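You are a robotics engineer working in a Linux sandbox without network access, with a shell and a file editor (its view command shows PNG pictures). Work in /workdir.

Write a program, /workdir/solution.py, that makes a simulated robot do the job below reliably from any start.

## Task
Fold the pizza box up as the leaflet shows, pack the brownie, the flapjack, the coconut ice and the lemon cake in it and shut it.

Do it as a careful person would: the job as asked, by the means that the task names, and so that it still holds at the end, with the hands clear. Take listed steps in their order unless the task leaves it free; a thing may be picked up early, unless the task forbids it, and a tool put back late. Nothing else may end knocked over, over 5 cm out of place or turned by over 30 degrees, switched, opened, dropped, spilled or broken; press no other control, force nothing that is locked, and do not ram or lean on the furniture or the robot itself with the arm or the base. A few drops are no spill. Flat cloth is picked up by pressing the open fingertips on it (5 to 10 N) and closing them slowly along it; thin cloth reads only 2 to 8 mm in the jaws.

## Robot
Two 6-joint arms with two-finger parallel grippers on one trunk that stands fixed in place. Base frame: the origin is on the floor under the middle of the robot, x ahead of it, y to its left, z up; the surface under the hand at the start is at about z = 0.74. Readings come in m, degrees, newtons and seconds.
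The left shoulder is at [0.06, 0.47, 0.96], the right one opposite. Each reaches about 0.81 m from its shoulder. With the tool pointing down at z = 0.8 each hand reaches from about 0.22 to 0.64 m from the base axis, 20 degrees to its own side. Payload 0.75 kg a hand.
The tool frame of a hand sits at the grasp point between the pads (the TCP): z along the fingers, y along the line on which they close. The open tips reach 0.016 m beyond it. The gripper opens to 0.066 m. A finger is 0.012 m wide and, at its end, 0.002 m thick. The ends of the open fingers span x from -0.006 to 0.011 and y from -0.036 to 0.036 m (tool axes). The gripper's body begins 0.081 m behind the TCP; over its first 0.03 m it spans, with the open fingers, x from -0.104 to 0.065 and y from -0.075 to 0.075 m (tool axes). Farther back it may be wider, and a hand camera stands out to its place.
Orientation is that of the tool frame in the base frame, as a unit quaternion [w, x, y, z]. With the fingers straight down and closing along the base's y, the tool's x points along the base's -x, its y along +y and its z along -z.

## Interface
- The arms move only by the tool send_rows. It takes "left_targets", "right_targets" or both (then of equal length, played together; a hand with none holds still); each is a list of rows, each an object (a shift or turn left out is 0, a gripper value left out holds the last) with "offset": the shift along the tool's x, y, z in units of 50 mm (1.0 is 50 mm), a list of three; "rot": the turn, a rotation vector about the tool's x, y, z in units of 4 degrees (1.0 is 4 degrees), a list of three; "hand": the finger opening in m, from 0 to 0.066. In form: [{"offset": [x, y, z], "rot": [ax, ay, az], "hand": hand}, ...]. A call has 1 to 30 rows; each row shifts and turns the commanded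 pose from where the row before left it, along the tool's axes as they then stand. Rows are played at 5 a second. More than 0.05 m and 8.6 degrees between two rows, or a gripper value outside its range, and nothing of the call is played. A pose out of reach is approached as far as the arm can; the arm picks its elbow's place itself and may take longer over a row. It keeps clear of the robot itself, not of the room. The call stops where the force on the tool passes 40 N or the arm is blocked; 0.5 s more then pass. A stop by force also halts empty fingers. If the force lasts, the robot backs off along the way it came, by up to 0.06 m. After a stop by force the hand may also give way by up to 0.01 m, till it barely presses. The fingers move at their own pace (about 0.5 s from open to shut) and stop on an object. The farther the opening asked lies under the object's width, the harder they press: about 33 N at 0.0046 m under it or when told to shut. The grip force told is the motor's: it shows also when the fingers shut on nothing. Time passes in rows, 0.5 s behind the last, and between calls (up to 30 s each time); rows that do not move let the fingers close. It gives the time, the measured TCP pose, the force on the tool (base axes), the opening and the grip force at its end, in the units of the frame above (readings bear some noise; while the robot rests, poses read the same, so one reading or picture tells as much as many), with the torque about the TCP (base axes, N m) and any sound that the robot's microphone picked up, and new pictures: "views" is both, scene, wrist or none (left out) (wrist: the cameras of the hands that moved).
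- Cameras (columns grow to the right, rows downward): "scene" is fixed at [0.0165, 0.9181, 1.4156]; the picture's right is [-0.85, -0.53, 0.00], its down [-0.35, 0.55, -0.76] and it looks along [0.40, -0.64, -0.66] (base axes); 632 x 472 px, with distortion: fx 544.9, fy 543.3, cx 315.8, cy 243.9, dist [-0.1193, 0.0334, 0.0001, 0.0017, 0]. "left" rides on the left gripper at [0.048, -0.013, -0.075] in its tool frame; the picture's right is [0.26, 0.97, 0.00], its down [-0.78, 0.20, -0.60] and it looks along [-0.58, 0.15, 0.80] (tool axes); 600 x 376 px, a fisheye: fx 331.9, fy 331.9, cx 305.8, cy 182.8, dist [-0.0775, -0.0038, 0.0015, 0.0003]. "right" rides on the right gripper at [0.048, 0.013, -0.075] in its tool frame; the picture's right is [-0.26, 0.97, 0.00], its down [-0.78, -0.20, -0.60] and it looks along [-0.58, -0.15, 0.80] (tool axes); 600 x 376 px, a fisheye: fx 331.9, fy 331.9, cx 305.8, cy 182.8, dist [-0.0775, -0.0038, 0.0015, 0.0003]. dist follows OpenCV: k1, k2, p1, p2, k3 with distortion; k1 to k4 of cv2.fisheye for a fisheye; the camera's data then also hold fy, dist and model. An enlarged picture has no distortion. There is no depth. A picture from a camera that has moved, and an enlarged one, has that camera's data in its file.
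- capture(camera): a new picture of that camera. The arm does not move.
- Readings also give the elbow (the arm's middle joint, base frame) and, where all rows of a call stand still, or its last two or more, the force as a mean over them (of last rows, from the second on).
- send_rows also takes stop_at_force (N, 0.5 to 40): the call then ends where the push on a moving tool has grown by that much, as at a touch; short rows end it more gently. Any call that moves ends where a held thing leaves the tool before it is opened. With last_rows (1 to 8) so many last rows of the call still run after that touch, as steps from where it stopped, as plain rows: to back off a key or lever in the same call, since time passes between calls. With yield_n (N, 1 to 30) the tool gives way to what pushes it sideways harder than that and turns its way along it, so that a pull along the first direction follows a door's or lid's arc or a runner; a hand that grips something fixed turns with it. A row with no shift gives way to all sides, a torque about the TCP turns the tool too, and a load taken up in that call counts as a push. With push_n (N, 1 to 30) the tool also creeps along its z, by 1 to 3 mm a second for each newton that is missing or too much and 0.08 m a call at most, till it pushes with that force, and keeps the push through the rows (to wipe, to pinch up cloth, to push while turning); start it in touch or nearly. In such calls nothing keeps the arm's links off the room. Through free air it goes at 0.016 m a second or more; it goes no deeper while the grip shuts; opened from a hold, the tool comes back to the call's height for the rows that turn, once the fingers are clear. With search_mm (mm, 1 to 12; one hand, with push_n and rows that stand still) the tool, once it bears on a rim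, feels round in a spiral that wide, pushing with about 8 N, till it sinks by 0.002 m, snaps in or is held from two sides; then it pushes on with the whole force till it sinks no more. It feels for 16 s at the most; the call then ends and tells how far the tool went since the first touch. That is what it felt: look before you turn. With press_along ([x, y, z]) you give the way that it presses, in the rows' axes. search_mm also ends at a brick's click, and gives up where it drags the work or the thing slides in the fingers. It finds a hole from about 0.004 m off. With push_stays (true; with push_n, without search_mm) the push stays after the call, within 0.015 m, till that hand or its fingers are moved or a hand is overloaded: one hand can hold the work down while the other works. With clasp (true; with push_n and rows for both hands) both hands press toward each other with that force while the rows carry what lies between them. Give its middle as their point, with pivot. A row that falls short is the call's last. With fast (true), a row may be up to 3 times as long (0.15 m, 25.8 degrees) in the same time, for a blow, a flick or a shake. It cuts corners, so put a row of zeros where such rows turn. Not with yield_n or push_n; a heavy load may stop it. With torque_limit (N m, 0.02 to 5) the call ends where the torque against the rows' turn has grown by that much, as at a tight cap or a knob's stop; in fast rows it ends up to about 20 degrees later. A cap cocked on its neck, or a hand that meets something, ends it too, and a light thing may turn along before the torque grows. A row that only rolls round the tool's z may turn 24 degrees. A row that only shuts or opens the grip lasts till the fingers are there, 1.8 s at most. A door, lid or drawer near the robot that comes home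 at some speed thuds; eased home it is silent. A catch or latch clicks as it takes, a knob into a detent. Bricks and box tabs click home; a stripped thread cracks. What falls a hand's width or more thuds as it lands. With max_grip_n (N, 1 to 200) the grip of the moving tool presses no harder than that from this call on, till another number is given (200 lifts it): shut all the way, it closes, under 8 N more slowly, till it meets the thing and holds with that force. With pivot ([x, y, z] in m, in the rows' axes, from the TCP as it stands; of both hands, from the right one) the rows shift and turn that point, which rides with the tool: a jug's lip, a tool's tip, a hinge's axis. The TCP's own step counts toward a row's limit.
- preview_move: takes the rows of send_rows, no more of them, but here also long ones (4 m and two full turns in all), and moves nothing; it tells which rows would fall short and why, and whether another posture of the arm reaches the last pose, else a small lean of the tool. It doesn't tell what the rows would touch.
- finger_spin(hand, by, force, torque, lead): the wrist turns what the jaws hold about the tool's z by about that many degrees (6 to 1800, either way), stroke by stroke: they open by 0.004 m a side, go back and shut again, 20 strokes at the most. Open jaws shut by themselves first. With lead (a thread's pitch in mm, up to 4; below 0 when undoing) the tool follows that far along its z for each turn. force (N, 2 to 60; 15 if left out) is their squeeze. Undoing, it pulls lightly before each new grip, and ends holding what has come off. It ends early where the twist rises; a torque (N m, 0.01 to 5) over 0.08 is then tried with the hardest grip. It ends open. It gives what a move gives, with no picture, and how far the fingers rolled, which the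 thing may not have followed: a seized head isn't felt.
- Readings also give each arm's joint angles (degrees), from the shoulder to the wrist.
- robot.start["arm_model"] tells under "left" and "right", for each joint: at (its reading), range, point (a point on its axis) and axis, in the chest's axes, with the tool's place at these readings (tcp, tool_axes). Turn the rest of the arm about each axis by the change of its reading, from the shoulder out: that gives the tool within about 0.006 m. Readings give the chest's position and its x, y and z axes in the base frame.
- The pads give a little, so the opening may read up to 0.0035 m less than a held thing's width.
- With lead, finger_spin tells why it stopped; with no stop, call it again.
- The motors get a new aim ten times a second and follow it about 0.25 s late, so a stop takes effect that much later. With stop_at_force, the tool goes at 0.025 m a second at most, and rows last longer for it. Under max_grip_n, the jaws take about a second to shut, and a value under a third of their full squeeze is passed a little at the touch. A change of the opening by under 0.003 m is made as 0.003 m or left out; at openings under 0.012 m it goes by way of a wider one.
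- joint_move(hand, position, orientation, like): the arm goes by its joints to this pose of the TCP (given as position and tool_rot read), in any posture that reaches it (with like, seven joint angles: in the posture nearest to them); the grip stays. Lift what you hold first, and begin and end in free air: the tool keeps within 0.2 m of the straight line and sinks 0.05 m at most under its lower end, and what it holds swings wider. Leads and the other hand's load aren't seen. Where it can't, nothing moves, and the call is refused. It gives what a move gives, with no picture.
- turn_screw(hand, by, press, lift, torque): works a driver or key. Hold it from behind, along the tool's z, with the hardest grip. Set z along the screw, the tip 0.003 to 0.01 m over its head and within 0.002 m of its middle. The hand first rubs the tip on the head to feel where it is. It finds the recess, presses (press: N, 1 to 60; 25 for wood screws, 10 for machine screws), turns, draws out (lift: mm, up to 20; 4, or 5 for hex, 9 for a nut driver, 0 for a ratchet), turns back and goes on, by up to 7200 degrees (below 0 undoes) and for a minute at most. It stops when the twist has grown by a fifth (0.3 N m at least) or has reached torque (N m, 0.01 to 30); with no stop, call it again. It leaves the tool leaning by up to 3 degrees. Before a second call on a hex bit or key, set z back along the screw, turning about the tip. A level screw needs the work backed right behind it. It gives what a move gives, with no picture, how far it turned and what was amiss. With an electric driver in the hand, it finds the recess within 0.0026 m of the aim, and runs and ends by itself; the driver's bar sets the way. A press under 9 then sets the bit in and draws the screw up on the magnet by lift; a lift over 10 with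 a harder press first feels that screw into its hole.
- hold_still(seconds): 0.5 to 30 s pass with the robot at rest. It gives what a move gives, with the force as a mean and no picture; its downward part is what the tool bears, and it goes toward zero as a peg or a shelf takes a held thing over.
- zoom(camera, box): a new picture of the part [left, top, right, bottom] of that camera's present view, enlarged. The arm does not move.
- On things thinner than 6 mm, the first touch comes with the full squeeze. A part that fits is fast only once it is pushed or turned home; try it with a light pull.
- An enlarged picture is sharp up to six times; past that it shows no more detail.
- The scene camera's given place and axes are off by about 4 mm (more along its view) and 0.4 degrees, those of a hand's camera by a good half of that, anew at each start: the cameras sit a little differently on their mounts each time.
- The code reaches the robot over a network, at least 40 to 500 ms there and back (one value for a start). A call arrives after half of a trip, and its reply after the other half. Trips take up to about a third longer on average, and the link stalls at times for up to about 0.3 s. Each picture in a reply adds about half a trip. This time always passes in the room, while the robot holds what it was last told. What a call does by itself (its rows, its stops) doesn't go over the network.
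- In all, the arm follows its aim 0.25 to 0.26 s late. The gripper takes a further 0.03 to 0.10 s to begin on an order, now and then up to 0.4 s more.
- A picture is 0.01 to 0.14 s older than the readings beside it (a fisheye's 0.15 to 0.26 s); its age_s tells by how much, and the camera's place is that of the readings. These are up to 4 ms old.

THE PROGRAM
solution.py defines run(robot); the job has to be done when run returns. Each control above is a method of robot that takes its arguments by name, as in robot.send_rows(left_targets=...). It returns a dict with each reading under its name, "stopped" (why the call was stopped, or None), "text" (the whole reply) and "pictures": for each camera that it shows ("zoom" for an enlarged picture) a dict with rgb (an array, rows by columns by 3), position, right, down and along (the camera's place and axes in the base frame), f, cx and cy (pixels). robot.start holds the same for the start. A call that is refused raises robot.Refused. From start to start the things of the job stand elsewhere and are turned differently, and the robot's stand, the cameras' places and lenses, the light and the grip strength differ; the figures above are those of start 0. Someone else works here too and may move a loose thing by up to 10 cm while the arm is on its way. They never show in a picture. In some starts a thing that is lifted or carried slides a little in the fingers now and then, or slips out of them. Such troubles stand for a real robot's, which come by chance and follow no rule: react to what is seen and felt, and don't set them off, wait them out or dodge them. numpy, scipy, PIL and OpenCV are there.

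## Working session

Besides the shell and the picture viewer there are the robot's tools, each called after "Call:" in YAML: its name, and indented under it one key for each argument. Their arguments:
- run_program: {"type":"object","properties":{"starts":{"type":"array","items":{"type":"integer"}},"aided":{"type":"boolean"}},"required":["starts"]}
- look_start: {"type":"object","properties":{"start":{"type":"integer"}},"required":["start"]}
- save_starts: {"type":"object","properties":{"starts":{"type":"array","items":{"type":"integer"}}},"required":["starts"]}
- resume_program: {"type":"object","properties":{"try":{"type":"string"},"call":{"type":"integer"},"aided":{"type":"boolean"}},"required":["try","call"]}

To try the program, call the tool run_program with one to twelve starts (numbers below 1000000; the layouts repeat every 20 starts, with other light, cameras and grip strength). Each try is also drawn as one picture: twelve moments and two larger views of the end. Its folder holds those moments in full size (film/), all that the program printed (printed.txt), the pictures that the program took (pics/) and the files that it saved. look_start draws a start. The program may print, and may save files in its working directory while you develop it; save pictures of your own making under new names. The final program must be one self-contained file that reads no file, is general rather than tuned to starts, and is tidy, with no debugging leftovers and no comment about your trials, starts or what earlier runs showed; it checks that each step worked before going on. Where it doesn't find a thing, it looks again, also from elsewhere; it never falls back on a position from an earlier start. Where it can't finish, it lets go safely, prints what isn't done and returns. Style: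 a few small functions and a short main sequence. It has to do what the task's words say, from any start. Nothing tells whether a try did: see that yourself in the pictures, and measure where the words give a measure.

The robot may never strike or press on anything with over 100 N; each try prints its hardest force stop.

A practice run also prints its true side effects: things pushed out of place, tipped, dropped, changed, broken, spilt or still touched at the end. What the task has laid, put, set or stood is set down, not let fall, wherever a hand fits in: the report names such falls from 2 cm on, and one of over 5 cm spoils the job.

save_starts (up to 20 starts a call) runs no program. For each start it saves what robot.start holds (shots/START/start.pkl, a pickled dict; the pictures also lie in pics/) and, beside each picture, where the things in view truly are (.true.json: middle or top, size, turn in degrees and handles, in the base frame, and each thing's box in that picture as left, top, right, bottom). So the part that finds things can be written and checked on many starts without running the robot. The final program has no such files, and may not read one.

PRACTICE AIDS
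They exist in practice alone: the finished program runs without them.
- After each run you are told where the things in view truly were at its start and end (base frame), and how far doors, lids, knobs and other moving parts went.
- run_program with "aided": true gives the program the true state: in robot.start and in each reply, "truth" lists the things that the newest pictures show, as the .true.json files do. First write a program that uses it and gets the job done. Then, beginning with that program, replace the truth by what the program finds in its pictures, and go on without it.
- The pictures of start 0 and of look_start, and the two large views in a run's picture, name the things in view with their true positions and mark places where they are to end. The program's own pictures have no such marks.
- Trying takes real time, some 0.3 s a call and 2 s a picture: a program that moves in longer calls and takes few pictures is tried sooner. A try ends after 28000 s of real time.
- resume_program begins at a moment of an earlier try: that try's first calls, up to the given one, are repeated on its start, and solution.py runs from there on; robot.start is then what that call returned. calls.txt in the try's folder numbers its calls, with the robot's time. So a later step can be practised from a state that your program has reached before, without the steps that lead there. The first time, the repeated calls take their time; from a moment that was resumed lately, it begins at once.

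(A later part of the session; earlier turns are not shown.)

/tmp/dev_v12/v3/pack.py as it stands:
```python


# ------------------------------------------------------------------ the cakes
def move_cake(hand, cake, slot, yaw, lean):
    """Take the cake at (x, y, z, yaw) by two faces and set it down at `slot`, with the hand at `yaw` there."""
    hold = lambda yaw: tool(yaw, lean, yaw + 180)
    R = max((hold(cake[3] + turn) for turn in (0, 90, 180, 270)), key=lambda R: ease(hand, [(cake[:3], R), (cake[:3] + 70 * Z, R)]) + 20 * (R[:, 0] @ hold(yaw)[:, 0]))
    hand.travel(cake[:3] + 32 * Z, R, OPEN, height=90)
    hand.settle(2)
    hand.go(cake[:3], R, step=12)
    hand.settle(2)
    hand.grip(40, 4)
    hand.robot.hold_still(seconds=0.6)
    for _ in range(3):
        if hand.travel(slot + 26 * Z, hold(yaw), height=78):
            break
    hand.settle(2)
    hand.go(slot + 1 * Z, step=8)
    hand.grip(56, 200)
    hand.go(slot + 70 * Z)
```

```bash
cd /workdir && cat dev/ops.py
```

```text
# ------------------------------------------------------------------ creasing a panel with one hand
WIDTH = {'side': 51.5, 'wing': 44.4, 'flap': 42.5, 'inner': 55.4, 'front': 58.5}
LEEWAY = {'side': 55, 'wing': 30}
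EARS = ('near back ear', 'far back ear', 'near front ear', 'far front ear')


def springback(angle):
    """The angle at which a crease rests after it has been folded to `angle`."""
    return max(0, 0.58 * (angle - 12))


class Straddle:
    """A hand astride a crease: one fingertip, `inside` from it, pins the card while the other works the panel."""

    def __init__(self, hand, box, name, shift, twist):
        _, (u, v), outward, _ = PANELS['top' if name == 'inner' else name]
        self.hand, self.crease, self.out = hand, box.at(u, v + shift, 3), box.axes() @ vec(cos(outward), sin(outward), 0)
        self.upright, self.twist = tool(box.place[2] - (90 if outward % 180 == 0 else 0)), twist
        self.width, self.rest = WIDTH[name.split()[-1]], max(0, box.folds[name])
        self.rolled, self.reached = name == 'front', self.rest
        self.detour = 10 * self.out * (self.rolled and self.rest < 15)
        self.inside = min(40, 62 - self.width * cos(self.rest) - 0.06 * self.rest)
        self.force, self.wanted, self.extra = 0 * Z, 18 * Z, Z
        self.lean, self.lag, self.borne = 0, 0, 1

    def way(self):
        """The hand's course through a pass, under a usual load."""
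        course = ((-4, OPEN, 0), (12, 60, 4), (20, 58, 4), (28, 54, 4), (36, 46, 4), (45, 20, 4))
        return [(*self.at(lean, gap)[:3], push(-26 * Z - drag * self.out)) for lean, gap, drag in course]

    def at(self, lean, gap, opening=None, z=0):
        """The waypoint at a lean toward the card's middle. A sideways twist keeps the wrist from straightening."""
        twist, lean = self.twist * np.clip(lean - 16, 0, 18), lean + self.lag
        n = self.out * cos(lean) + Z * sin(lean)
        anchor = self.crease - self.inside * self.out + (z + 6 * abs(sin(twist))) * Z
        return (anchor + n * gap / 2, rot(n, twist) @ rot(np.cross(self.out, Z), lean) @ self.upright,
                gap if opening is None else opening, push(self.force, n * gap * (0.5 - self.borne)))

    def slid(self):
        """How far the pinning fingertip has gone inward, with the card or over it."""
        p, R = self.hand.pose()
        return (self.crease - p + R[:, 1] * np.sign(R[:, 1] @ self.out) * self.hand.gap / 2) @ self.out - self.inside

    def step(self, press, drag, lean, gap, opening, squeeze):
        """Go to a lean, pressing down and dragging inward, with corrections for how the last step ended."""
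        hand, slid, n = self.hand, self.slid(), self.hand.pose()[1][:, 1]
        wanted = press * Z + max(0, min(drag, 0.38 * hand.force[2]) - 0.3 * max(0, slid - 4)) * self.out
        self.extra = np.clip(self.extra + (0.3, 0.3, 0.5) * (self.wanted - hand.force), (-7, -7, -9), (7, 7, 11))
        self.wanted, self.force = wanted, -wanted - self.extra
        self.lag = np.clip(self.lag + 0.5 * (self.lean - np.degrees(np.arctan(n[2] / (n @ self.out)))), -4, 4) * (lean > 5)
        self.lean = lean
        return hand.move(self.at(lean, gap, opening, np.clip(slid, 0, 12) * sin(lean)), step=8, max_grip_n=squeeze)

    def share(self):
        """The part of the press that the pinning fingertip bears."""
        hand = self.hand
        turning = 1000 * hand.moment @ np.cross(Z, self.out) + TIP[2] * hand.force @ self.out
        return 0.5 + turning / (hand.gap * max(hand.force[2], 5))

    def land(self):
        """Set the pinning fingertip on the card and the other beyond the panel's edge."""
        self.hand.travel(*self.at(0, OPEN, z=110)[:3])
        self.lean, self.borne = (-2.8, 0.8) if self.rest < 4 else (-2, 1)
        p, *rest = self.at(self.lean, OPEN, z=self.width * sin(self.rest) + 8)
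        self.hand.move(*[(p + self.detour + z * Z, *rest) for z in (55, 0) if self.detour.any()], (p, *rest))
        self.hand.settle(2.5)
        way, self.force = self.at(self.lean, OPEN), -14 * Z
        self.hand.move(way, self.at(self.lean, OPEN), step=15)

    def level(self, press, drag, opening):
        """Bring the press up to strength, with a little of it on the outer fingertip so that it is down on the table."""
        for _ in range(6):
            self.step(press, drag, self.lean, self.hand.gap, opening, 5)
            error = 0.8 - self.share()
            if abs(error) < 0.13 and self.hand.force[2] > press - 2.5:
                return
            self.borne += min(error, 0.5) if error > -0.13 else -0.45

    def rise(self, lean):
        """The panel's angle less the hand's lean, while the panel's edge stays where it met the finger."""
        return np.degrees(np.arcsin(min(0.75, sin(self.rest) + self.inside / self.width * sin(lean))))

    def span(self, lean):
        return self.inside * cos(lean) + self.width * cos(self.rise(lean))

    def least(self, angle, lean):
        """The fingers' gap at which the panel stands at `angle`."""
        if angle - lean < 86:
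            return self.inside * cos(lean) + self.width * cos(angle + 4 - lean)
        return self.inside * sin(angle) / sin(angle - lean)

    def angle(self):
        """How far the panel is folded, going by the fingers' gap."""
        angles = np.arange(self.lean, 175.0)
        return np.interp(-self.hand.gap, [-self.least(angle, self.lean) for angle in angles], angles)

    def pinched(self, angle, vigour):
        """Lean over with the panel's edge between the fingers; tells whether the edge stayed with them."""
        hand, firm = self.hand, np.interp(self.rest + 5 * self.rolled, (3, 4, 9), (1, 0.5, 0))
        for lean in (self.lean + 0.4, -1.3, 0, 2, 5, 9, 14, 19, 25, 31) if firm > 0.7 else (2, 8, 15, 22, 29, 36, 41, 45):
            hold = firm * vigour * np.interp(lean, (-3, 0, 2, 19, 31), (0.3, 0.85, 1, 1, 0.8))
            squeeze = 7.5 - lean / 10 + 11 * hold
            gap, least = hand.gap + self.span(lean) - self.span(self.lean), self.least(angle, lean) if lean > 9 else 0
            held = self.step(22 + 8.5 * firm, max(min(4, lean / 4), 12 * hold), lean,
                             max(least, gap - 0.5), max(least - 1, gap - 3 - squeeze / 4), squeeze)
            if not held or self.rise(lean) < 22 and hand.gap < gap - 2.5 - squeeze / 8 and lean > 2:
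                return False
            self.reached = lean + self.rise(lean) + 2 if self.rise(lean) < 22 else self.angle()
            if self.reached > angle - 4 or lean > 25 and self.inside + self.slid() < 5:
                return False
        return firm < 0.7

    def fold(self, angle, vigour):
        """Pinch the panel's edge, lean the hand and close it, till the panel is at `angle` or goes no farther."""
        hand, least = self.hand, self.least(angle, 45)
        self.land()
        if self.rest < 4:
            self.level(24, 0, OPEN)
        self.step(24 if self.rest < 4 else 20, 0, self.lean, 62, 60, 5)
        hand.grip(54, 5)
        if self.rest < 4:
            self.level(30, 2, 54)
            self.borne += 0.2
        if not self.pinched(angle, vigour):
            return
        while self.reached < angle - 4 and self.rise(45) > 31:
            gap = hand.gap
            self.step(24, 4, 45, max(least, gap - 5), max(least - 2, gap - 7), 5 if gap > 0.75 * self.inside else 14)
            self.reached = self.angle()
            if hand.gap > gap - 1 or self.inside + self.slid() < 5:
                return

    def pull(self, distance):
        """Draw the box outward with the pinning fingertip, which catches in the crease of the half-raised panel."""
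        self.land()
        self.force = 4 * self.out - 10 * Z
        start = self.at(6, OPEN)
        self.crease = self.crease + (distance + self.inside) * self.out
        self.hand.move(start, self.at(6, OPEN), step=8)
        self.force = 0 * Z
        self.hand.move(self.at(6, OPEN, z=4), self.at(6, OPEN, z=100))

    def leave(self):
        """Let the panel spring back while the card is still pinned, then lift off."""
        hand = self.hand
        self.force, self.lag, gap = -10 * Z, 0, hand.gap
        hand.move(self.at(self.lean, gap, hand.opening))
        hand.move(self.at(self.lean, gap + 3), self.at(self.lean / 2, OPEN, max(gap + 3, OPEN - 12)), self.at(1, OPEN),
                  step=12, max_grip_n=200)
        self.force = 0 * Z
        p, *rest = self.at(1, OPEN, z=4)
        hand.move((p, *rest), *[(p - 8 * self.rolled * self.out + z * Z, *rest) for z in (10, 100)])


def straddles(bench, name):
    leeway = LEEWAY.get(name.split()[-1], 0)
    return {(shift, twist): [(bench.left, Straddle(bench.left, bench.box, name, shift, twist).way())]
            for shift in (0, -leeway, leeway) for twist in (0, 1, -1)}


def crease(bench, name, enough, angle, dwell=0):
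    """Fold a panel over to `angle`, pass by pass, till it rests at `enough` degrees or more."""
    box, (_, (u, v), outward, _) = bench.box, PANELS[name]
    viewpoint = lambda out: (u + out * cos(outward), v + out * sin(outward), -90 * (outward % 180 == 0))
    vigours = cycle((1, 1, 1.25, 0.85))

    def done():
        if 0 < box.folds[name] < 22:
            bench.look_over(*viewpoint(-110))
        if box.folds[name] > 55:
            bench.inspect(*viewpoint(-80))
        if box.folds[name] < 60:
            bench.inspect(*viewpoint(10))
        return box.folds[name] >= enough

    def step():
        straddle = Straddle(bench.left, box, name, *bench.prepare(lambda: straddles(bench, name), *viewpoint(10)))
        places = box.place + np.outer((0, 45), straddle.out)
        here, farther = bench.rooms(straddles(bench, name), places).max(0)
        if straddle.rest > 8 and here < min(0, farther - 5) and bench.box_room(places)[1] > -5:
            straddle.pull(45)
            box.place = places[1]
            return
        try:
            straddle.fold(angle, next(vigours))
        except Stopped:
            bench.stops += 1
        rest = max(straddle.rest, springback(straddle.reached))
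        box.expect(name, rest, 3 + 0.35 * (rest - straddle.rest))
        box.doubts.update({ear: 7 for ear in EARS if PANELS[ear][0] == name and straddle.reached > 100})
        if name == 'front' and straddle.reached > 84:
            box.expect('inner', 77, 5)
        if dwell and straddle.reached > angle - 25:
            bench.robot.hold_still(seconds=dwell)
        straddle.leave()

    bench.persist(f'the {name} panel is not folded', done, step, 16)


def fold_sides(bench):
    room = lambda name: min(ENOUGH, bench.room(straddles(bench, name)))
    for name in sorted(('far side', 'near side'), key=room, reverse=True):
        crease(bench, name, 75, 139, 15)


# ------------------------------------------------------------------ the ears and the front
def pin_way(box, u, v, z):
    """The shut fingertips coming down on the box, their broad way across it."""
    return [(box.at(u, v, z + height), tool(box.place[2], 28, box.place[2] - 90), 0, FREE) for height in (45, 8, 1)]


def pin(hand, way, newtons):
    hand.travel(*way[0][:3])
    hand.move(way[1])
    hand.settle(2)
    hand.move(way[2], (*way[2][:3], push(-newtons * Z)))


def unpin(hand):
    p, R = hand.goal()
    hand.move((p, R, None, FREE), (p + 15 * Z, R, None, FREE), (p - 90 * R[:, 2], R, None, FREE))


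def ear_point(box, name, fold, side=90, opening=0, rise=0):
    """The left hand on an ear's faces, with the ear and its side folded that far."""
    su, sv = np.sign(PANELS[name][1])
    bent, turn = box.bent({PANELS[name][0]: side, name: fold}), box.place[2] + su * sv * fold
    return bent.point(name, su * 121, sv * 135) + rise * Z, tool(turn - 90 * su * sv, 12, turn + 90), opening, FREE


def fold_ear(bench, name, angle, dwell):
    """Turn an ear in to `angle` with the left hand, while the right one pins the card."""
    box, left, (su, sv) = bench.box, bench.left, np.sign(PANELS[name][1])
    viewpoint, rest = (-45 * su, 95 * sv, 90 * su - 90), springback(angle) + 4
    pinning = lambda: pin_way(box, -62 * su * (sv < 0), -184, 3)
    turning = lambda first, last: [ear_point(box, name, fold) for fold in np.linspace(first, last, 9)]

    def done():
        bench.inspect(*viewpoint)
        return box.folds[name] > rest - 14

    def step():
        bench.prepare(lambda: {0: [(bench.right, pinning()), (left, [ear_point(box, name, 0, 78, 36), *turning(0, angle)])]}, *viewpoint)
        start, side = box.folds[name], box.folds[PANELS[name][0]]
        left.travel(*ear_point(box, name, start, side, 36, 45)[:3])
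        pin(bench.right, pinning(), 15)
        left.move(ear_point(box, name, start, side, 36))
        left.settle()
        left.grip(0, 20)
        box.expect(name, rest, 12)
        left.move(*turning(start, angle))
        bench.robot.hold_still(seconds=dwell)
        left.move(*turning(angle, rest + 8))
        left.move(ear_point(box, name, rest, 85, 26), ear_point(box, name, rest, 85, 26, 45), max_grip_n=200)
        unpin(bench.right)

    bench.persist(f'the {name} is not folded in', done, step, 4)


LOCKED = {'front': 90, 'top': 78, 'inner': 101, 'near side': 89, 'far side': 89, 'near front ear': 90, 'far front ear': 90}
SPRUNG = {'front': 51, 'inner': 85, 'near side': 81, 'far side': 81, 'near front ear': 81, 'far front ear': 81}


def roll_point(box, tip, gap, lean, press=0, drag=0):
    """The left hand across the front wall: one fingertip at `tip` (v, z), the other outside and lower by the lean."""
    R = rot(box.axes() @ X, lean) @ tool(box.place[2], np.interp(gap, (11, 30), (8, 0)), box.place[2])
    return box.at(52, *tip) - R[:, 1] * gap / 2, R, gap, push(box.axes() @ vec(0, drag, -press))


def hold_way(box):
    """The right hand coming down on the faces of the near side."""
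    R = rot(box.axes() @ Y, -8) @ tool(box.place[2] + 90, 22, box.place[2] - 90)
    return [(box.at(-92, 8, 36) - back * R[:, 2], R, 34, FREE) for back in (85, 0)]


def press_way(box, shift=0):
    """The right hand's shut fingertips coming down on the front wall's top."""
    R = tool(box.place[2] + 90, 18, box.place[2] + 177)
    return [(box.at(-58, v + shift, z) - back * R[:, 2], R, 0, push(-newtons * Z))
            for v, z, back, newtons in ((-220, 80, 40, 0), (-84, 110, 40, 0), (-84, 66, 0, 0), (-84, 56, 0, 34))]


def roll_over(hand, other, box):
    """Stand the front wall up and push the inner wall down over the ears; tells whether it went down.

    The other hand keeps the box from sliding, but gives way a little under the push."""
    at = lambda *values: roll_point(box, *values)
    _, v, z = (box.point('inner', 0, -184) - box.at(0, 0)) @ box.axes()
    level = 57 if box.folds['top'] > 20 else 65
    hand.travel(*at((v - 2, 108), 54, 4)[:3])
    other.travel(*press_way(box)[0][:3])
    other.move(press_way(box)[1], *hold_way(box))
    other.grip(0, 14)
    hand.move(at((v - 2, max(z, 66) + 8), 54, 6), at((min(v + 8, -76), max(z, 70) - 4), 54, 12),
              at((-76, level - 8), 54, 18, 1), step=12)
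    hand.move(at((-62, level - 4), 46, 21, 1, 1), step=6, max_grip_n=14)
    for given, short in ((10, 7), (4, 9), (4, 14)):
        box.place = box.place + box.axes() @ vec(0, given, 0)
        hand.move(*[at((-53, level), 42, 21, 0, 3)] * 3, step=4)
        hand.move(at((-54, level - 13), 40, 18, 3, 3), at((-58, 43), 36, 14, 5, 3), at((-63, 37), 31, 10, 6, 1.5), step=4)
        if rolled := hand.pose()[0][2] < hand.goal()[0][2] + short:
            break
    else:
        hand.move(at((-53, 80), 42, 21))
    other.grip(34, 200)
    other.move(hold_way(box)[0])
    return rolled


def pinch_walls(hand, box):
    """Squeeze the inner wall against the front wall, easing off between squeezes to let the fingers slide down."""
    hand.move(roll_point(box, (-74, 28), 20, 5, 7, 1), roll_point(box, (-82, 20), 11, 0, 5), step=5)
    for _ in range(3):
        hand.grip(0, 20)
        hand.move((*roll_point(box, (-83, 19), 10, 0)[:2], None, push(-6 * Z)))
        hand.grip(0, 8)
        if hand.gap < 15:
            break
    return 6.5 < hand.gap < 18


def press_home(hand, near, on):
    """Press harder and harder; tells whether the tabs click into their slots."""
    hand.move(near)
    hand.settle(1.5)
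    for newtons in (8, 16, 22, 26, 30, 33, 36, 39):
        hand.move((*on[:3], push(-newtons * Z)))
        if (clicked := 'click' in hand.reply['text']) or hand.force[2] > 35:
            break
    hand.move(near)
    return clicked


def press_top(hand, box):
    """Press the front wall's top down, a little farther in each time that it does not lock."""
    hand.move(press_way(box)[1])
    hand.look().follow(box, 0, 0)
    with suppress(Stopped):
        for shift in (0, 3, 5):
            if press_home(hand, *press_way(box, shift)[2:]):
                break
    hand.move(*press_way(box)[2::-1])


def lock_front(bench):
    box, left, right, viewpoint = bench.box, bench.left, bench.right, (-90, -40, 0)
    rolling = lambda: [roll_point(box, *values) for values in (((-105, 90), 54, 6), ((-43, 65), 42, 21), ((-72, 19), 11, 0))]

    def done():
        bench.inspect(*viewpoint)
        return box.folds['front'] > 80 and box.folds['top'] > 60

    def step():
        bench.prepare(lambda: {0: [(right, press_way(box) + hold_way(box)), (left, rolling())]}, *viewpoint)
        outcomes = [SPRUNG]
        try:
            if roll_over(left, right, box) and pinch_walls(left, box):
                outcomes = [LOCKED, {**SPRUNG, 'top': 32}]
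                box.folds.update({**LOCKED, 'top': 57, 'inner': 121})
                box.doubts = {}
                press_top(right, box)
        finally:
            box.folds.update(outcomes[0])
            box.outcomes, box.doubts = outcomes[1:], {'front': 5, 'top': 4, 'inner': 6}
        left.grip(OPEN, 200)
        left.go(left.goal()[0] + 95 * Z)

    bench.persist('the inner wall is not locked', done, step, 8)
    box.finish({**LOCKED, 'near back ear': 97, 'far back ear': 97})
```

```bash
cd /workdir && cat dev/lid.py dev/pack.py dev/main.py
```

```text
# ------------------------------------------------------------------ the lid
def swung(box, angle, flap=None):
    """The box with its lid swung up and over by `angle`: first the back wall stands up, then the lid comes down."""
    return box.bent({'back': min(angle, 90), 'lid': max(angle - 90, 0), 'flap': flap or box.folds['flap']})


def astride(box, tip, lean, gap, which, opening, load=FREE):
    """The waypoint that has the finger toward the lid (which = 1) or the front (-1) at `tip`, leaning toward the lid."""
    R = tool(box.place[2], lean, box.place[2] + 90)
    return tip - which * R[:, 1] * gap / 2, R, opening, load


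def lift_point(box, angle, depth=26, opening=0, pull=0):
    """The hand on the flap's faces, with the lid lifted to `angle`."""
    flap = box.folds['flap']
    tip = swung(box, angle, min(flap, 126 - angle)).point('flap', 0, 316 + depth)
    return astride(box, tip, max(-36, 90 - flap - angle), 0, 0, opening, push(pull * box.axes() @ vec(0, cos(angle), sin(angle))))


def raise_lid(bench):
    """Lift the lid by its flap, with the box pinned, so that the back wall's crease holds it off the table."""
    box, left = bench.box, bench.left
    ways = lambda: [(bench.right, pin_way(box, -86.5, -50, 53)), (left, [lift_point(box, angle) for angle in (0, 30, 60, 85, 106)])]

    def done():
        bench.inspect(0, 230)
        return box.folds['back'] + box.folds['lid'] > 27

    def step():
        bench.prepare(lambda: {0: ways()}, 0, 230)
        start = box.folds['back']
        left.travel(*lift_point(box, start, 110, 34)[:3])
        pin(bench.right, pin_way(box, -86.5, -50, 53), 16)
        left.move(lift_point(box, start, 26, 34))
        left.grip(0, 20)
        box.expect('back', 38, 12)
        box.expect('lid', 0, 4)
        for angle in np.linspace(start, 106, 12)[1:]:
            left.move(lift_point(box, angle, pull=3), step=25)
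        bench.robot.hold_still(seconds=10)
        left.move(*[lift_point(box, angle) for angle in (95, 80, 65, 52)], step=25)
        left.grip(40, 200)
        left.move(lift_point(box, 52, 90, 40))
        unpin(bench.right)

    bench.persist('the lid is not raised', done, step, 3)


def push_way(box, angles):
    """The left hand's shut fingertips on the lid's outer face, sliding toward its crease as it comes down."""
    return [astride(box, swung(box, angle).point('lid', 0, 143 + np.interp(angle, (130, 155), (146, 75)), 0), 33, 4, -1, 0)
            for angle in angles]


def backstop_way(box):
    """From the lid round to behind the back wall."""
    return [(box.at(0, v, z), tool(box.place[2], 28, box.place[2] + 90), 0, FREE) for v, z in ((40, 105), (135, 85), (135, 32), (95, 32))]


def tuck_point(box, angle, reach, depth, z=0, newtons=0, lean=25):
    """The right hand with one fingertip on the lid and the other `reach` from its crease, `depth` below its top."""
    slope = 180 - angle + lean
    gap = min(OPEN, depth / sin(slope))
    tip = swung(box, angle).point('lid', 0, 143 + reach - gap * cos(slope), 0) + z * Z
    return astride(box, tip, -lean, gap, 1, gap, push(box.axes() @ vec(0, newtons, 0)))


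def push_lid(hand, box):
    """Swing the lid over from behind till its flap hangs just before the front wall."""
    start = np.clip(box.folds['back'] + box.folds['lid'] - 25, 20, 50)
    way = push_way(box, (*np.arange(start, 131, 10), 140, 148, 155, 159))
    hand.travel(way[0][0] + box.axes() @ vec(0, 75, 0), way[0][1], 0)
    hand.move(*way, step=14)
    box.expect('back', 90, 3)
    box.expect('lid', 68, 5)


def tuck(hand, other, box):
    """Take the lid over, bend its flap in behind the front wall with the other hand as a backstop, and press it shut."""
    at = lambda *values: tuck_point(box, *values)
    hand.travel(*at(161, 212, 30, 60, 0, 18)[:3], height=160)
    if not hand.look().follow(box, 0, 0):
        raise Stopped('the lid is not where it was pushed')
    hand.move(at(161, 212, 30, 45, 0, 18), at(161, 212, 30, 6, 0, 18))
    hand.settle(1.5)
    hand.move(at(161, 198, 30, 1, 0, 16), step=5, max_grip_n=12)
    other.move(*backstop_way(box)[:-1])
    other.move(backstop_way(box)[-1], step=8)
    for values in ((161, 186, 30, 0, 1), (161, 178, 31, 0, 1.5), (161, 170, 32, 0, 2), (161, 165, 32, 0, 2.5),
                   (164, 165, 32, 0, 2.5), (167, 165, 31, 0, 2.5), (170, 165, 30, 0, 2.5)):
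        hand.move(at(*values), step=4)
    for values in ((170, 178, 28), (171, 190, 24), (174, 205, 20), (178, 210, 20), (180, 210, 20), (182, 210, 20)):
        hand.move(at(*values), step=5)
    other.go(other.goal()[0] + box.axes() @ vec(0, 60, 40))
    other.park()
    hand.move(at(180, 210, 20, 10), at(180, 210, 20, 100))


def shut_lid(bench):
    box, viewpoint = bench.box, (0, 120)
    ways = lambda: [(bench.left, push_way(box, (20, 60, 100, 130, 159)) + backstop_way(box)),
                    (bench.right, [tuck_point(box, *values) for values in
                                   ((161, 212, 30, 60, 0, 18), (161, 198, 30, 0, 0, 16), (161, 165, 32), (180, 210, 20))])]

    def done():
        for least in (165, 176):    # the second look is from lower down, where a lid that is just ajar shows
            bench.inspect(*viewpoint)
            if box.folds['back'] + box.folds['lid'] < least:
                return False
        return True

    def step():
        bench.prepare(lambda: {0: ways()}, *viewpoint)
        try:
            push_lid(bench.left, box)
            tuck(bench.right, bench.left, box)
        finally:
            box.folds.update(back=88, lid=93, flap=86)
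            box.doubts = {'back': 2, 'lid': 5}
            box.outcomes = [dict(back=back, lid=lid, flap=flap)
                            for back, lid, flap in ((88, 80, 30), (88, 68, 58), (60, 47, 58), (48, 40, 58), (38, 10, 58))]

    bench.persist('the lid is not shut', done, step, 4)


# ------------------------------------------------------------------ the cakes
SLOTS = ((33, 31), (-33, 31), (33, -29), (-33, -29))
INSIDE = (0, 60)
QUARTERS = vec(90, 0, 180, -90)
LOOKOUTS = ((330, -170, 0), (400, -300, 60), (420, -100, -70), (260, -260, 0), (300, -40, -50), (300, -360, 50))


def survey(bench):
    """Calibrate the arms on the flat blank, find the cakes and map the table."""
    bench.right.park()
    bench.box, views = calibrate([bench.left, bench.right])
    for view in views:
        view.develop()
    for i, (x, y, yaw) in enumerate(LOOKOUTS):
        with suppress(Stopped):
            bench.right.travel(vec(x, y, 220), tool(yaw), OPEN)
        views.append(bench.right.look())
        if i >= 2:
            bench.cakes, match = find_cakes([view for view in views if view.hand is bench.right])
            if match > 0.55 - 0.06 * i:
                bench.table = Table(views, bench.box, bench.cakes.values())
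                return
    raise Trouble('the cakes are not to be seen clearly')


def cake_grips(hand, cake, lean):
    """The four ways to stand at a cake at (x, y, z, yaw) with the fingers on two of its faces."""
    return {(hand, lean, i): [(hand, [(vec(*cake[:2], z), tool(yaw, lean, yaw + 180), OPEN, FREE) for z in (80, cake[2])])]
            for i, yaw in enumerate(cake[3] + QUARTERS)}


def transfers(bench, cake, slot):
    """The ways to set a cake down in a slot, for the hands and leans that can also pick it up."""
    reach = {(hand, lean): bench.room(cake_grips(hand, cake, lean)) for hand in (bench.right, bench.left) for lean in (24, 12, 30)}
    return {key: way for (hand, lean), room in reach.items() if room >= min(3, max(reach.values()))
            for key, way in cake_grips(hand, np.r_[bench.box.at(*slot, 3 + THICK / 2), bench.box.place[2]], lean).items()}


def make_room(bench, slots):
    """While the box is empty, slide it to where every cake can be set down in the preferred way."""
    preferred = lambda name: next(iter(transfers(bench, bench.cakes[name], slots[name]).values()))
    try:
        bench.prepare(lambda: {0: [part for name in slots for part in preferred(name)]}, *INSIDE)
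    except Stopped:
        bench.withdraw()


def spread(points, middle, yaw):
    """Half the side of the square round `middle`, turned by `yaw`, that goes through each point."""
    return abs((points - middle) @ rot(Z, yaw))[..., :2].max(-1)


def in_box(box, cake):
    return spread(cake[:3], box.at(0, 0), box.place[2]) < 62


def finger_room(bench, name, yaw):
    """How far the open fingers at a cake are from the box's walls and from the other cakes."""
    tips = bench.cakes[name][:3] + np.outer((-35, 35), vec(-sin(yaw), cos(yaw), 0))
    return np.min([abs(spread(tips, bench.box.at(0, 0), bench.box.place[2]) - 88) - 15,
                   *(spread(tips, cake[:3], cake[3]) - CAKE / 2 for other, cake in bench.cakes.items() if other != name)])


def spot(bench, hand, name, middle, reach=150):
    """Look for a cake round `middle` and note its place; tells whether it is seen."""
    view = hand.look()
    cake, _ = find_cake([view], name, middle, reach, middle[2] - THICK / 2)
    base = 3 if in_box(bench.box, cake) else SLAB * (bench.table.off_slab(cake) < 0)
    cake, match = find_cake([view], name, cake, 15, base)
    if match > 0.25:
        bench.cakes[name] = cake
    return match > 0.25


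def seek(bench, name, middle):
    """Search the slab, the box and the table round `middle` for a cake that is not where it was."""
    bench.left.park()
    for x, y, yaw in ((*(middle[:2] - (30, 60)), 60), (bench.box.place[0] - 30, -60, 90), *LOOKOUTS):
        with suppress(Stopped):
            bench.right.travel(vec(x, y, 170), tool(yaw), OPEN)
            if spot(bench, bench.right, name, middle):
                return
    raise Trouble(f'the {name} is not to be seen')


def take(bench, hand, lean, name):
    """Line the hand up over a cake, checking by eye, and grip it gently; returns the pose in which it was gripped."""
    cake = bench.cakes[name]
    rooms = bench.rooms(cake_grips(hand, cake, lean), bench.box.place[None])[:, 0]
    yaw = cake[3] + QUARTERS[np.minimum(rooms, [finger_room(bench, name, yaw) for yaw in cake[3] + QUARTERS]).argmax()]
    hand.travel(cake[:3] + 28 * Z, tool(yaw, lean, yaw + 180), OPEN)
    for _ in range(4):
        hand.settle(2)
        aimed = cake
        if not spot(bench, hand, name, aimed):
            seek(bench, name, aimed)
            break
        cake = bench.cakes[name]
        shift, turn = norm(cake[:2] - aimed[:2]), (cake[3] - yaw + 45) % 90 - 45
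        if shift > 25:
            break
        p, R, yaw = cake[:3], tool(yaw + turn, lean, yaw + turn + 180), yaw + turn
        hand.go(p + 28 * Z, R)
        if shift < 6 and abs(turn) < 8:
            hand.go(p, R, step=12)
            hand.grip(36, 4)
            hand.play([(hand.aim, None, FREE)] * 2)
            if 38 < hand.gap < 52:
                return p, R
            break
    raise Stopped(f'the {name} is not in the fingers')


def release(hand, p, R):
    hand.go(p + Z, R, step=8)
    hand.grip(56, 200)
    hand.go(p + 30 * Z, R)


def pack_cake(bench, name, slot):
    box = bench.box
    options = lambda: transfers(bench, bench.cakes[name], slot)

    def done():
        bench.inspect(*INSIDE)
        cake = bench.cakes[name]
        return in_box(box, cake) and spread(cake[:3], box.at(*slot), box.place[2]) < 20 + 10 * bench.stops

    def step():
        hand, lean, i = bench.prepare(options, *INSIDE)
        p, R = options()[hand, lean, i][0][1][1][:2]
        hand.other.park()
        source = take(bench, hand, lean, name)
        try:
            hand.travel(p + 64 * Z, R, height=78)
            hand.settle(2)
        except Stopped:
            hand.travel(source[0] + 20 * Z, source[1], height=78)
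            release(hand, *source)
            raise
        if hand.gap < 38:
            seek(bench, name, (p + source[0]) / 2)
            return
        release(hand, p, R)
        bench.cakes[name] = np.r_[p, box.place[2]]
        hand.go(p + 85 * Z + 38 * R[:, 0], R, OPEN)
        spot(bench, hand, name, p, 40)

    bench.persist(f'the {name} is not in the box', done, step, 6)


# ------------------------------------------------------------------ the job
def fold_ears(bench):
    for name in EARS:
        fold_ear(bench, name, *(163, 20) if 'back' in name else (142, 3))


def fold_front(bench):
    crease(bench, 'inner', 80, 170, 10)
    crease(bench, 'front', 44, 94, 15)


def fold_lid(bench):
    for wing in ('far wing', 'near wing'):
        crease(bench, wing, 81, 160)
        bench.box.finish({wing: 87})
    crease(bench, 'flap', 50, 110)


def pack(bench):
    """The cakes nearest to the left arm go to the back, where the right arm may not reach."""
    slots = dict(zip(sorted(COLOURS, key=lambda name: norm(bench.cakes[name][:3] - shoulder(1))), SLOTS))
    make_room(bench, slots)
    for name in COLOURS:
        pack_cake(bench, name, slots[name])


STEPS = (survey, fold_sides, fold_ears, fold_front, lock_front, fold_lid, raise_lid, pack, shut_lid)


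def run(robot):
    bench = Bench(robot)
    for i, step in enumerate(STEPS):
        try:
            step(bench)
        except (Trouble, robot.Refused) as trouble:
            print(f'Giving up: {trouble}. Not done:', ', '.join(rest.__name__.replace('_', ' ') for rest in STEPS[i:]))
            break
    bench.withdraw()
```

```bash
cd /workdir && cat dev/dbg.py mk.sh; R=075 ./sum.sh 204 215
```

```text
import pickle, time, os, glob, traceback
np.set_printoptions(suppress=True, linewidth=200, precision=1)
LOG = open('log.txt', 'w')
START = int(re.findall(r'start(\d+)', os.getcwd())[0])
TRUE = {'left side': 'near side', 'right side': 'far side', 'left front ear': 'near front ear', 'right front ear': 'far front ear', 'left back ear': 'near back ear',
        'right back ear': 'far back ear', 'front wall': 'front', 'wall top': 'top', 'inner wall': 'inner', 'back wall': 'back', 'lid': 'lid', 'left lid wing': 'near wing',
        'right lid wing': 'far wing', 'lid flap': 'flap'}
SHORT = {'near side': 'NS', 'far side': 'FS', 'near front ear': 'nf', 'far front ear': 'ff', 'near back ear': 'nb', 'far back ear': 'fb', 'front': 'F', 'top': 'T', 'inner': 'I',
         'back': 'B', 'lid': 'lid', 'near wing': 'nw', 'far wing': 'fw', 'flap': 'fl', 'floor': ''}
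KNOWN, SHOWN, LAST, CALLS, VERBOSE, CLOCK = {}, {}, {}, [0], [True], [0]
def log(*a): print(*a, file=LOG, flush=True)
def truth(reply):
    T = {t['name'].replace('pizza box ', ''): t for t in reply.get('truth', [])}
    for k in ('brownie', 'flapjack', 'coconut ice', 'lemon cake', 'square cake slab'):
        if k in T and k in LAST and norm(np.subtract(T[k]['centre'], LAST[k]['centre'])) > 0.012 and T[k]['centre'][2] < 0.765: log('  MOVED', k, LAST[k]['centre'], T[k]['centre'], T[k]['yaw'], T[k]['tilt'])
    LAST.update(T)
    KNOWN.update({TRUE[k]: t['now'] for k, t in T.items() if k in TRUE and 'now' in t})
    return T
def true_box():
    b = LAST.get('pizza box')
    return b and Box([b['centre'][0] * 1000, b['centre'][1] * 1000, b['yaw']], {**dict.fromkeys(NAMES, 0.0), **KNOWN})
def angles(reply):
    T = truth(reply); s = ''
    for k, v in KNOWN.items():
        if abs(v - SHOWN.get(k, 0)) > 1.5: s += f' {SHORT[k]}={v:.0f}'; SHOWN[k] = v
    if 'pizza box' in T:
        b = T['pizza box']; t = f' [{b["centre"][0]*1000:.0f},{b["centre"][1]*1000:.0f},{b["yaw"]:.0f}' + (f' tilt{b["tilt"]}]' if b['tilt'] else ']')
        if t != SHOWN.get('box'): s += t; SHOWN['box'] = t
    return s
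def ints(v): return ','.join(f'{round(x)}' for x in v)
def trace(h):
    (p, R), (g, G) = h.pose(), h.goal(); r = h.reply
    words = [l[:100] for l in r['text'].split('\n') if any(w in l for w in ('sound', 'heard', 'click', 'thud', 'clear of'))]
    log(f'{h.name[0]}#{CALLS[0]} @{ints(g)} e{ints(p - g)} F{ints(h.force)} M{ints(100 * np.array(r[h.name + "_moment"])[:2])} a{ints(10 * rotvec(R @ G.T)[:2])} g{h.gap:.1f}/{h.squeeze:.0f}{angles(r)}', *words)
class Counted:
    def __init__(s, robot): s.robot, s.start, s.Refused = robot, robot.start, robot.Refused
    def __getattr__(s, k):
        f = getattr(s.robot, k)
        def call(**o):
            CALLS[0] += 1
            try: r = f(**o)
            except s.Refused as e: log('  REFUSED', k, str(e)[:200]); raise
            truth(r); CLOCK[0] = r.get('t', CLOCK[0])
            if r.get('stopped'): log('  STOP', CALLS[0], r['stopped'][:90])
            if 'out of reach' in r.get('text', ''): log('  REACH', CALLS[0], [l[60:260] for l in r['text'].split('\n') if 'reach' in l])
            if 'heard' in r.get('text', ''): log('  HEARD', CALLS[0], [l[:80] for l in r['text'].split('\n') if 'heard' in l])
            return r
        return call
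def wrap(owner, name):
    """Decorator: f(original, *args) replaces owner.name."""
    def deco(f):
        if owner is None: old = globals()[name]; globals()[name] = lambda *a, **k: f(old, *a, **k)
        else: old = getattr(owner, name); setattr(owner, name, lambda *a, **k: f(old, *a, **k))
    return deco
@wrap(Hand, 'play')
def _(old, self, steps, **o):
    try: return old(self, steps, **o)
    except Stopped as e: log('  STOPPED', e); raise
    finally:
        trace(self); DATA.append((self.name, self.sent, self.q, self.force, self.moment, self.gap, self.load))
        if len(DATA) % 20 == 0: pickle.dump(DATA, open('data.pkl', 'wb'))
@wrap(Hand, 'look')
def _(old, self):
    v = old(self); v.call = CALLS[0]
    pickle.dump(dict(picture=v.picture, name=self.name, q=v.q, mount=self.mount, offsets=self.offsets, mount_error=self.mount_error, gains=self.gains, t=self.reply['t'], gap=self.gap,
                     truth=dict(LAST), known=dict(KNOWN), box=BENCH and BENCH[0].box and vars(BENCH[0].box)), open(f'view{CALLS[0]:04d}.pkl', 'wb'))
    return v
@wrap(View, 'follow')
def _(old, self, box, *a):
    ok, t = old(self, box, *a), true_box()
    folds = ' '.join(f'{SHORT[k]}={t.folds[k]:.0f}' + (f'({box.folds[k] - t.folds[k]:+.0f})' if abs(box.folds[k] - t.folds[k]) > 3.5 else '') for k in NAMES if abs(t.folds[k]) > 1 or abs(box.folds[k]) > 1) if t else \
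        ' '.join(f'{SHORT[k]}={box.folds[k]:.0f}' for k in box.doubts)
    log('  seen' if ok else '  UNSEEN', self.call, f'[{ints((t or box).place)}] e{ints(box.place - (t or box).place)}', 'n' + ints(self.agreement(box)), folds)
    return ok
@wrap(Straddle, 'leave')
def _(old, self): log('  reached', round(self.reached), 'from', round(self.rest)); old(self)
@wrap(Straddle, 'share')
def _(old, self):
    s = old(self)
    if s != SHOWN.get('share'): log('  share', round(s, 1)); SHOWN['share'] = s
    return s
@wrap(Straddle, 'pull')
def _(old, self, d): log('  carry pull'); old(self, d)
@wrap(Bench, 'carry')
def _(old, self, way, place): log('  carry', ints(place)); old(self, way, place)
@wrap(Bench, 'prepare')
def _(old, self, options, *a):
    key = old(self, options, *a); here = self.box.place[None]
    log('  room', round(self.rooms(options(), here).max()), round(self.box_room(here)[0]), str([getattr(k, 'name', k) for k in key]).replace(' ', '') if key else ''); return key
@wrap(None, 'crease')
def _(old, bench, name, *a): log('--', name); old(bench, name, *a)
@wrap(None, 'adjust')
def _(old, hands, box, sightings):
    m = old(hands, box, sightings); ADJ[:] = [s[-1] for s in sightings], m; return m
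@wrap(None, 'calibrate')
def _(old, hands):
    try: box, views = old(hands)
    finally: log('  cal', ints(ADJ[0]), ints(ADJ[1]), hands[0].offsets, hands[1].offsets)
    if true_box(): log('  cal place', box.place - true_box().place)
    return box, views
@wrap(None, 'spot')
def _(old, bench, hand, name, *a):
    ok, t, c = old(bench, hand, name, *a), LAST.get(name), bench.cakes[name]
    log('  cake', name[:4], 'seen' if ok else 'UNSEEN', CALLS[0], ints(c), 'e' + ints([*(c[:2] - 1000 * np.array(t['centre'][:2])), (c[3] - t['yaw'] + 45) % 90 - 45]) if t else ''); return ok
@wrap(None, 'find_cakes')
def _(old, views):
    cakes, m = old(views); log('  cakes', round(m, 2), *[ints(c[:2] - 1000 * np.array(LAST[n]['centre'][:2])) for n, c in cakes.items() if n in LAST]); return cakes, m
@wrap(None, 'fold_ear')
def _(old, bench, name, *a): log('--', name); old(bench, name, *a)
@wrap(None, 'tuck')
def _(old, *a):
    if START in FAIL_TUCK and not SHOWN.get('failed'): SHOWN['failed'] = 1; log('  STOP injected at 0 N'); raise Stopped('injected')
    old(*a)
@wrap(None, 'press_home')
def _(old, *a):
    SHOWN['presses'] = SHOWN.get('presses', 0) + 1
    if SHOWN['presses'] <= SKIP_PRESS.get(START, 0): log('  STOP injected at 0 N'); return False
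    return old(*a)
@wrap(None, 'take')
def _(old, bench, hand, lean, name):
    r = old(bench, hand, lean, name); SHOWN['takes'] = SHOWN.get('takes', 0) + 1
    if (START, SHOWN['takes']) in DROPS: SHOWN['drop'] = DROPS[START, SHOWN['takes']]
    return r
@wrap(Hand, 'travel')
def _(old, self, p, R, *a, **k):
    if 'drop' not in SHOWN: return old(self, p, R, *a, **k)
    t, (p0, R0) = SHOWN.pop('drop'), self.goal()
    old(self, vec(*(p0 + t * (p - p0))[:2], p[2]), rot(rotvec(R @ R0.T), t) @ R0, *a, **k)
    log('  TROUBLE injected drop', t); self.grip(60, 200); self.grip(36, 4)
    old(self, p, R, *a, **k)
ADJ, BENCH, DATA = [], [], []
def snap(robot, cam='scene'): robot.capture(camera=cam)
def save(name, bench):
    """Checkpoint for resume_program."""
    state = dict(hands=[{k: v for k, v in vars(h).items() if k not in ('robot', 'reply', 'other')} for h in (bench.left, bench.right)], known=KNOWN, last=LAST, calls=CALLS[0],
                 box=vars(bench.box), table=vars(bench.table), cakes=bench.cakes)
    pickle.dump(state, open(f'ck_{name}.pkl', 'wb')); log('CKPT', name, CALLS[0], f't{CLOCK[0]:.0f}')
def made(cls, d):
    o = cls.__new__(cls); vars(o).update(d); return o
def load(robot, file):
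    s = pickle.load(open(file, 'rb'))
    left, right = (made(Hand, {**d, 'robot': robot, 'reply': robot.start}) for d in s['hands'])
    left.other, right.other = right, left
    KNOWN.update(s['known']); LAST.update(s['last']); CALLS[0] = s['calls']
    return made(Bench, dict(robot=robot, left=left, right=right, box=made(Box, {'finished': {}, **s['box']}), table=made(Table, s['table']), cakes=s['cakes']))
def run(robot):
    robot, names = Counted(robot), [f.__name__ for f in STEPS]
    truth(robot.start)
    if robot.start['t'] > 0:
        tag = open('/workdir/dev/resume.txt').read().split()
        bench, names = load(robot, glob.glob(f'/workdir/runs/{tag[0]}_start{START}/ck_{tag[1]}.pkl')[0]), tag[2:] or names[names.index(tag[1]) + 1:]
    else:
        bench, names = Bench(robot), names[:names.index(UPTO) + 1]
    BENCH.append(bench)
    while names:
        name = names.pop(0)
        try:
            log('---', name)
            globals()[name](bench)
            save(name, bench)
        except Exception as e:
            log('TROUBLE', repr(e), '' if isinstance(e, Trouble) else traceback.format_exc())
            bench.withdraw()
            names = ['fold_lid'] * ('fold_lid' in names and name != 'survey')
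    bench.withdraw()
#!/bin/bash
# mk.sh [extra dev files]: the program, plus e.g. "dbg e1"
cd /workdir; out=""; for f in arm see cake cal room ops lid pack main "$@"; do out="$out dev/$f.py"; done; cat $out > solution.py; python3 -m py_compile solution.py; date

#204
 survey: [ 5.9 -7.9 -1.7] cakes 0.62 -2,-9 -1,-13 0,-8 -1,-13 @64
 sides: | [412,158,-8] r32 FS=10 r38 FS=20 r88 FS=37 r137 FS=81 | r39 NS=17 r82 NS=28 r133 NS=82(-4) @234
 ears: | nb=98(-6) | fb=99 | nf=81 | > [361,177,2] ff=80 @333
 front: | r37 I=10(+4) r52 I=21 r69 r73 r136 I=80 r169 T=7(-7) I=92(+6) | r33 F=10 r46 F=19 r65 r66 r72 F=29 r91 F=49 I=85(+7) @601
 lock_front: > [352,176,17] F=90 T=56 I=121 nf=90 FS=88 ff=90 click, click T=78 I=101 NS=89 @652
 lid: | r15 fw=3 r45 fw=24 > [385,155,3] r159 fw=84 | r45 nw=21 r97 nw=42 r157 nw=86(-9) r161 | r47 fl=21 r114 fl=61(-4) @919
 raise_lid: B=38 @952
 pack: > [359,40,-6] fl=54(+4) cake brow seen 972 530,-267,19,4 e-4,-14,-2 MOVED brownie [0.39, 0.016, 0.819] [0.388, 0.014, 0.754] 175.0 0 cake brow seen 983 387,4,14,84 e-1,-10,-1 cake flap seen 995 615,-258,19,9 e-4,-15,1 MOVED flapjack [0.324, 0.02, 0.822] [0.324, 0.019, 0.763] 175.0 1 cake flap seen 1007 324,13,14,84 e0,-6,-1 cake coco seen 1020 519,-166,19,9 e-3,-12,-1 MOVED coconut ice [0.397, 0.071, 0.816] [0.398, 0.071, 0.754] 175.0 0 cake coco seen 1032 401,63,14,84 e1,-8,-1 cake lemo seen 1045 602,-151,19,6 e-5,-8,-1 cake lemo seen 1049 602,-151,19,6 e-5,-8,-1 MOVED lemon cake [0.332, 0.077, 0.818] [0.332, 0.076, 0.754] -95.0 0 cake lemo seen 1061 333,73,14,84 e1,-3,-1 @1065
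 shut_lid: MOVED brownie [0.389, 0.014, 0.754] [0.381, -0.06, 0.754] 174.0 0 MOVED flapjack [0.326, 0.019, 0.754] [0.317, -0.054, 0.754] 174.0 0 MOVED coconut ice [0.4, 0.071, 0.754] [0.392, 0.0, 0.754] 174.0 0 MOVED lemon cake [0.332, 0.076, 0.754] [0.324, 0.005, 0.754] -95.0 0 UNSEEN1075(0,96) [352,-31,-6] B=87 lid=7(+61) MOVED brownie [0.381, -0.06, 0.754] [0.379, -0.072, 0.754] 173.0 0 MOVED coconut ice [0.393, 0.0, 0.754] [0.391, -0.013, 0.754] 174.0 0 MOVED lemon cake [0.324, 0.005, 0.754] [0.323, -0.007, 0.754] -96.0 0 [350,-44,-7] B=36 MOVED brownie [0.379, -0.073, 0.754] [0.369, -0.147, 0.754] 172.0 0 MOVED flapjack [0.315, -0.066, 0.754] [0.305, -0.139, 0.754] 173.0 0 MOVED coconut ice [0.391, -0.013, 0.754] [0.383, -0.085, 0.754] 173.0 0 MOVED lemon cake [0.323, -0.008, 0.754] [0.314, -0.079, 0.754] -97.0 0 UNSEEN1091(0,90) [341,-115,-8] B=87 MOVED brownie [0.369, -0.147, 0.754] [0.366, -0.163, 0.754] 171.0 0 MOVED flapjack [0.305, -0.139, 0.754] [0.303, -0.154, 0.754] 172.0 0 MOVED coconut ice [0.383, -0.085, 0.754] [0.381, -0.101, 0.754] 172.0 0 MOVED lemon cake [0.314, -0.079, 0.754] [0.312, -0.094, 0.754] -98.0 0 [339,-131,-8] e-6,4,0 B=36 lid=1 MOVED brownie [0.366, -0.164, 0.754] [0.353, -0.23, 0.754] 170.0 0 MOVED flapjack [0.302, -0.155, 0.754] [0.29, -0.219, 0.754] 170.0 0 MOVED coconut ice [0.38, -0.101, 0.754] [0.369, -0.167, 0.754] 171.0 0 MOVED lemon cake [0.312, -0.094, 0.754] [0.301, -0.159, 0.754] -99.0 0 UNSEEN1107(0,73) [327,-196,-10] B=87 lid=8(+60) MOVED brownie [0.353, -0.23, 0.754] [0.35, -0.246, 0.754] 169.0 0 MOVED flapjack [0.29, -0.219, 0.754] [0.287, -0.235, 0.754] 170.0 0 MOVED coconut ice [0.369, -0.167, 0.754] [0.367, -0.184, 0.754] 170.0 0 MOVED lemon cake [0.301, -0.159, 0.754] [0.298, -0.175, 0.754] -100.0 0 [324,-214,-11] e-10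,7,1 B=37 lid=2 room-48,-18 NOREACH e-9,8,1 TROUBLE Trouble('the lid is not shut')
#215
 survey: [ 8.9 -0.9  0.2] cakes 0.71 9,-2 9,-1 10,-1 9,-2 @64
 sides: | [295,323,-2] r25 FS=6 r61 FS=29 r140 FS=83 | > [389,258,0] r39 NS=18 r83 NS=31 r146 NS=82 @232
 ears: | nb=98(-5) | fb=98 | > [337,289,-8] nf=80 | ff=79 @330
 front: | r37 I=10 r45 r67 I=27 r130 I=82 | r33 F=10 r58 F=22 r69 r94 F=53 @520
 lock_front: > [329,162,32] STOPslip F=90 T=59 I=120 nf=90 ff=90 click, click T=78 I=101 NS=89 @572
 lid: | > [393,146,9] r22 fw=6 r48 fw=27(-6) r159 fw=87 | > [391,160,-7] r45 nw=23(-4) r161 nw=80 r158 nw=87 | r47 fl=21(+5) r113 fl=60(-4) @822
 raise_lid: B=40 lid=3 fl=52 @854
 pack: > [263,139,0] FS=90 > [299,113,-24] cake brow seen 882 414,-148,19,44 e7,2,0 MOVED brownie [0.256, 0.097, 0.821] [0.258, 0.094, 0.754] 157.0 1 cake brow seen 894 267,95,14,66 e9,1,-1 MOVED flapjack [0.469, -0.091, 0.759] [0.442, -0.092, 0.759] -135.0 0 MOVED flapjack [0.442, -0.092, 0.759] [0.417, -0.094, 0.759] -135.0 0 cake flap seen 906 421,-87,19,42 e4,7,-3 > MOVED brownie [0.259, 0.094, 0.754] [0.248, 0.102, 0.754] 172.0 0 [282,131,-8] cake flap seen 929 423,-91,19,45 e6,3,0 MOVED flapjack [0.312, 0.092, 0.821] [0.312, 0.09, 0.756] 172.0 1 cake flap seen 941 320,97,14,82 e7,8,0 cake coco seen 955 346,-78,19,46 e8,-1,0 MOVED coconut ice [0.255, 0.164, 0.817] [0.254, 0.166, 0.754] 83.0 1 cake coco seen 966 260,165,14,82 e6,-1,0 cake lemo seen 979 409,-19,19,44 e8,-1,0 MOVED lemon cake [0.321, 0.155, 0.818] [0.32, 0.156, 0.755] -7.0 1 cake lemo seen 990 328,154,14,82 e8,-2,0 @993
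 shut_lid: MOVED brownie [0.249, 0.101, 0.754] [0.252, 0.081, 0.754] 173.0 0 MOVED flapjack [0.313, 0.089, 0.754] [0.316, 0.069, 0.754] 173.0 0 MOVED coconut ice [0.254, 0.166, 0.754] [0.256, 0.147, 0.754] 83.0 0 MOVED lemon cake [0.32, 0.156, 0.754] [0.322, 0.135, 0.754] -7.0 0 STOP40 [283,103,-5] lid=16 > MOVED brownie [0.25, 0.079, 0.754] [0.312, 0.135, 0.754] 179.0 0 MOVED flapjack [0.315, 0.068, 0.754] [0.378, 0.13, 0.754] 180.0 0 MOVED coconut ice [0.254, 0.146, 0.754] [0.309, 0.201, 0.754] 89.0 0 MOVED lemon cake [0.32, 0.134, 0.754] [0.376, 0.197, 0.754] 0.0 0 [342,162,0] MOVED brownie [0.312, 0.135, 0.754] [0.317, 0.111, 0.754] 180.0 0 MOVED flapjack [0.378, 0.13, 0.754] [0.383, 0.107, 0.754] 180.0 0 MOVED coconut ice [0.309, 0.201, 0.754] [0.314, 0.176, 0.754] 89.0 0 MOVED lemon cake [0.376, 0.197, 0.754] [0.381, 0.171, 0.754] 0.0 0 STOP46 [346,131,1] nw=78(+9) > MOVED brownie [0.316, 0.107, 0.754] [0.332, 0.125, 0.754] 179.0 0 MOVED flapjack [0.381, 0.104, 0.754] [0.398, 0.119, 0.754] 179.0 0 MOVED coconut ice [0.313, 0.171, 0.754] [0.331, 0.188, 0.754] 89.0 0 MOVED lemon cake [0.379, 0.168, 0.754] [0.398, 0.183, 0.754] -1.0 0 [362,147,0] MOVED brownie [0.332, 0.125, 0.754] [0.337, 0.109, 0.754] 180.0 0 MOVED flapjack [0.398, 0.119, 0.754] [0.403, 0.105, 0.754] 180.0 0 MOVED coconut ice [0.331, 0.189, 0.754] [0.335, 0.172, 0.754] 89.0 0 MOVED lemon cake [0.398, 0.183, 0.754] [0.402, 0.167, 0.754] 0.0 0 STOP50 [366,129,1] > MOVED brownie [0.334, 0.108, 0.754] [0.333, 0.123, 0.755] 178.0 0 MOVED flapjack [0.4, 0.104, 0.754] [0.399, 0.117, 0.754] 178.0 0 MOVED coconut ice [0.331, 0.171, 0.754] [0.331, 0.186, 0.755] 88.0 0 MOVED lemon cake [0.397, 0.167, 0.754] [0.397, 0.18, 0.754] -2.0 0 [361,143,-1] MOVED brownie [0.333, 0.123, 0.754] [0.337, 0.111, 0.754] 179.0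 0 MOVED flapjack [0.398, 0.117, 0.754] [0.403, 0.106, 0.754] 178.0 0 MOVED coconut ice [0.331, 0.186, 0.754] [0.335, 0.174, 0.754] 89.0 0 MOVED lemon cake [0.397, 0.18, 0.754] [0.401, 0.168, 0.754] 0.0 0 STOP50 [365,129,0] nw=72(+15) TROUBLE Trouble('the lid is not shut')
```

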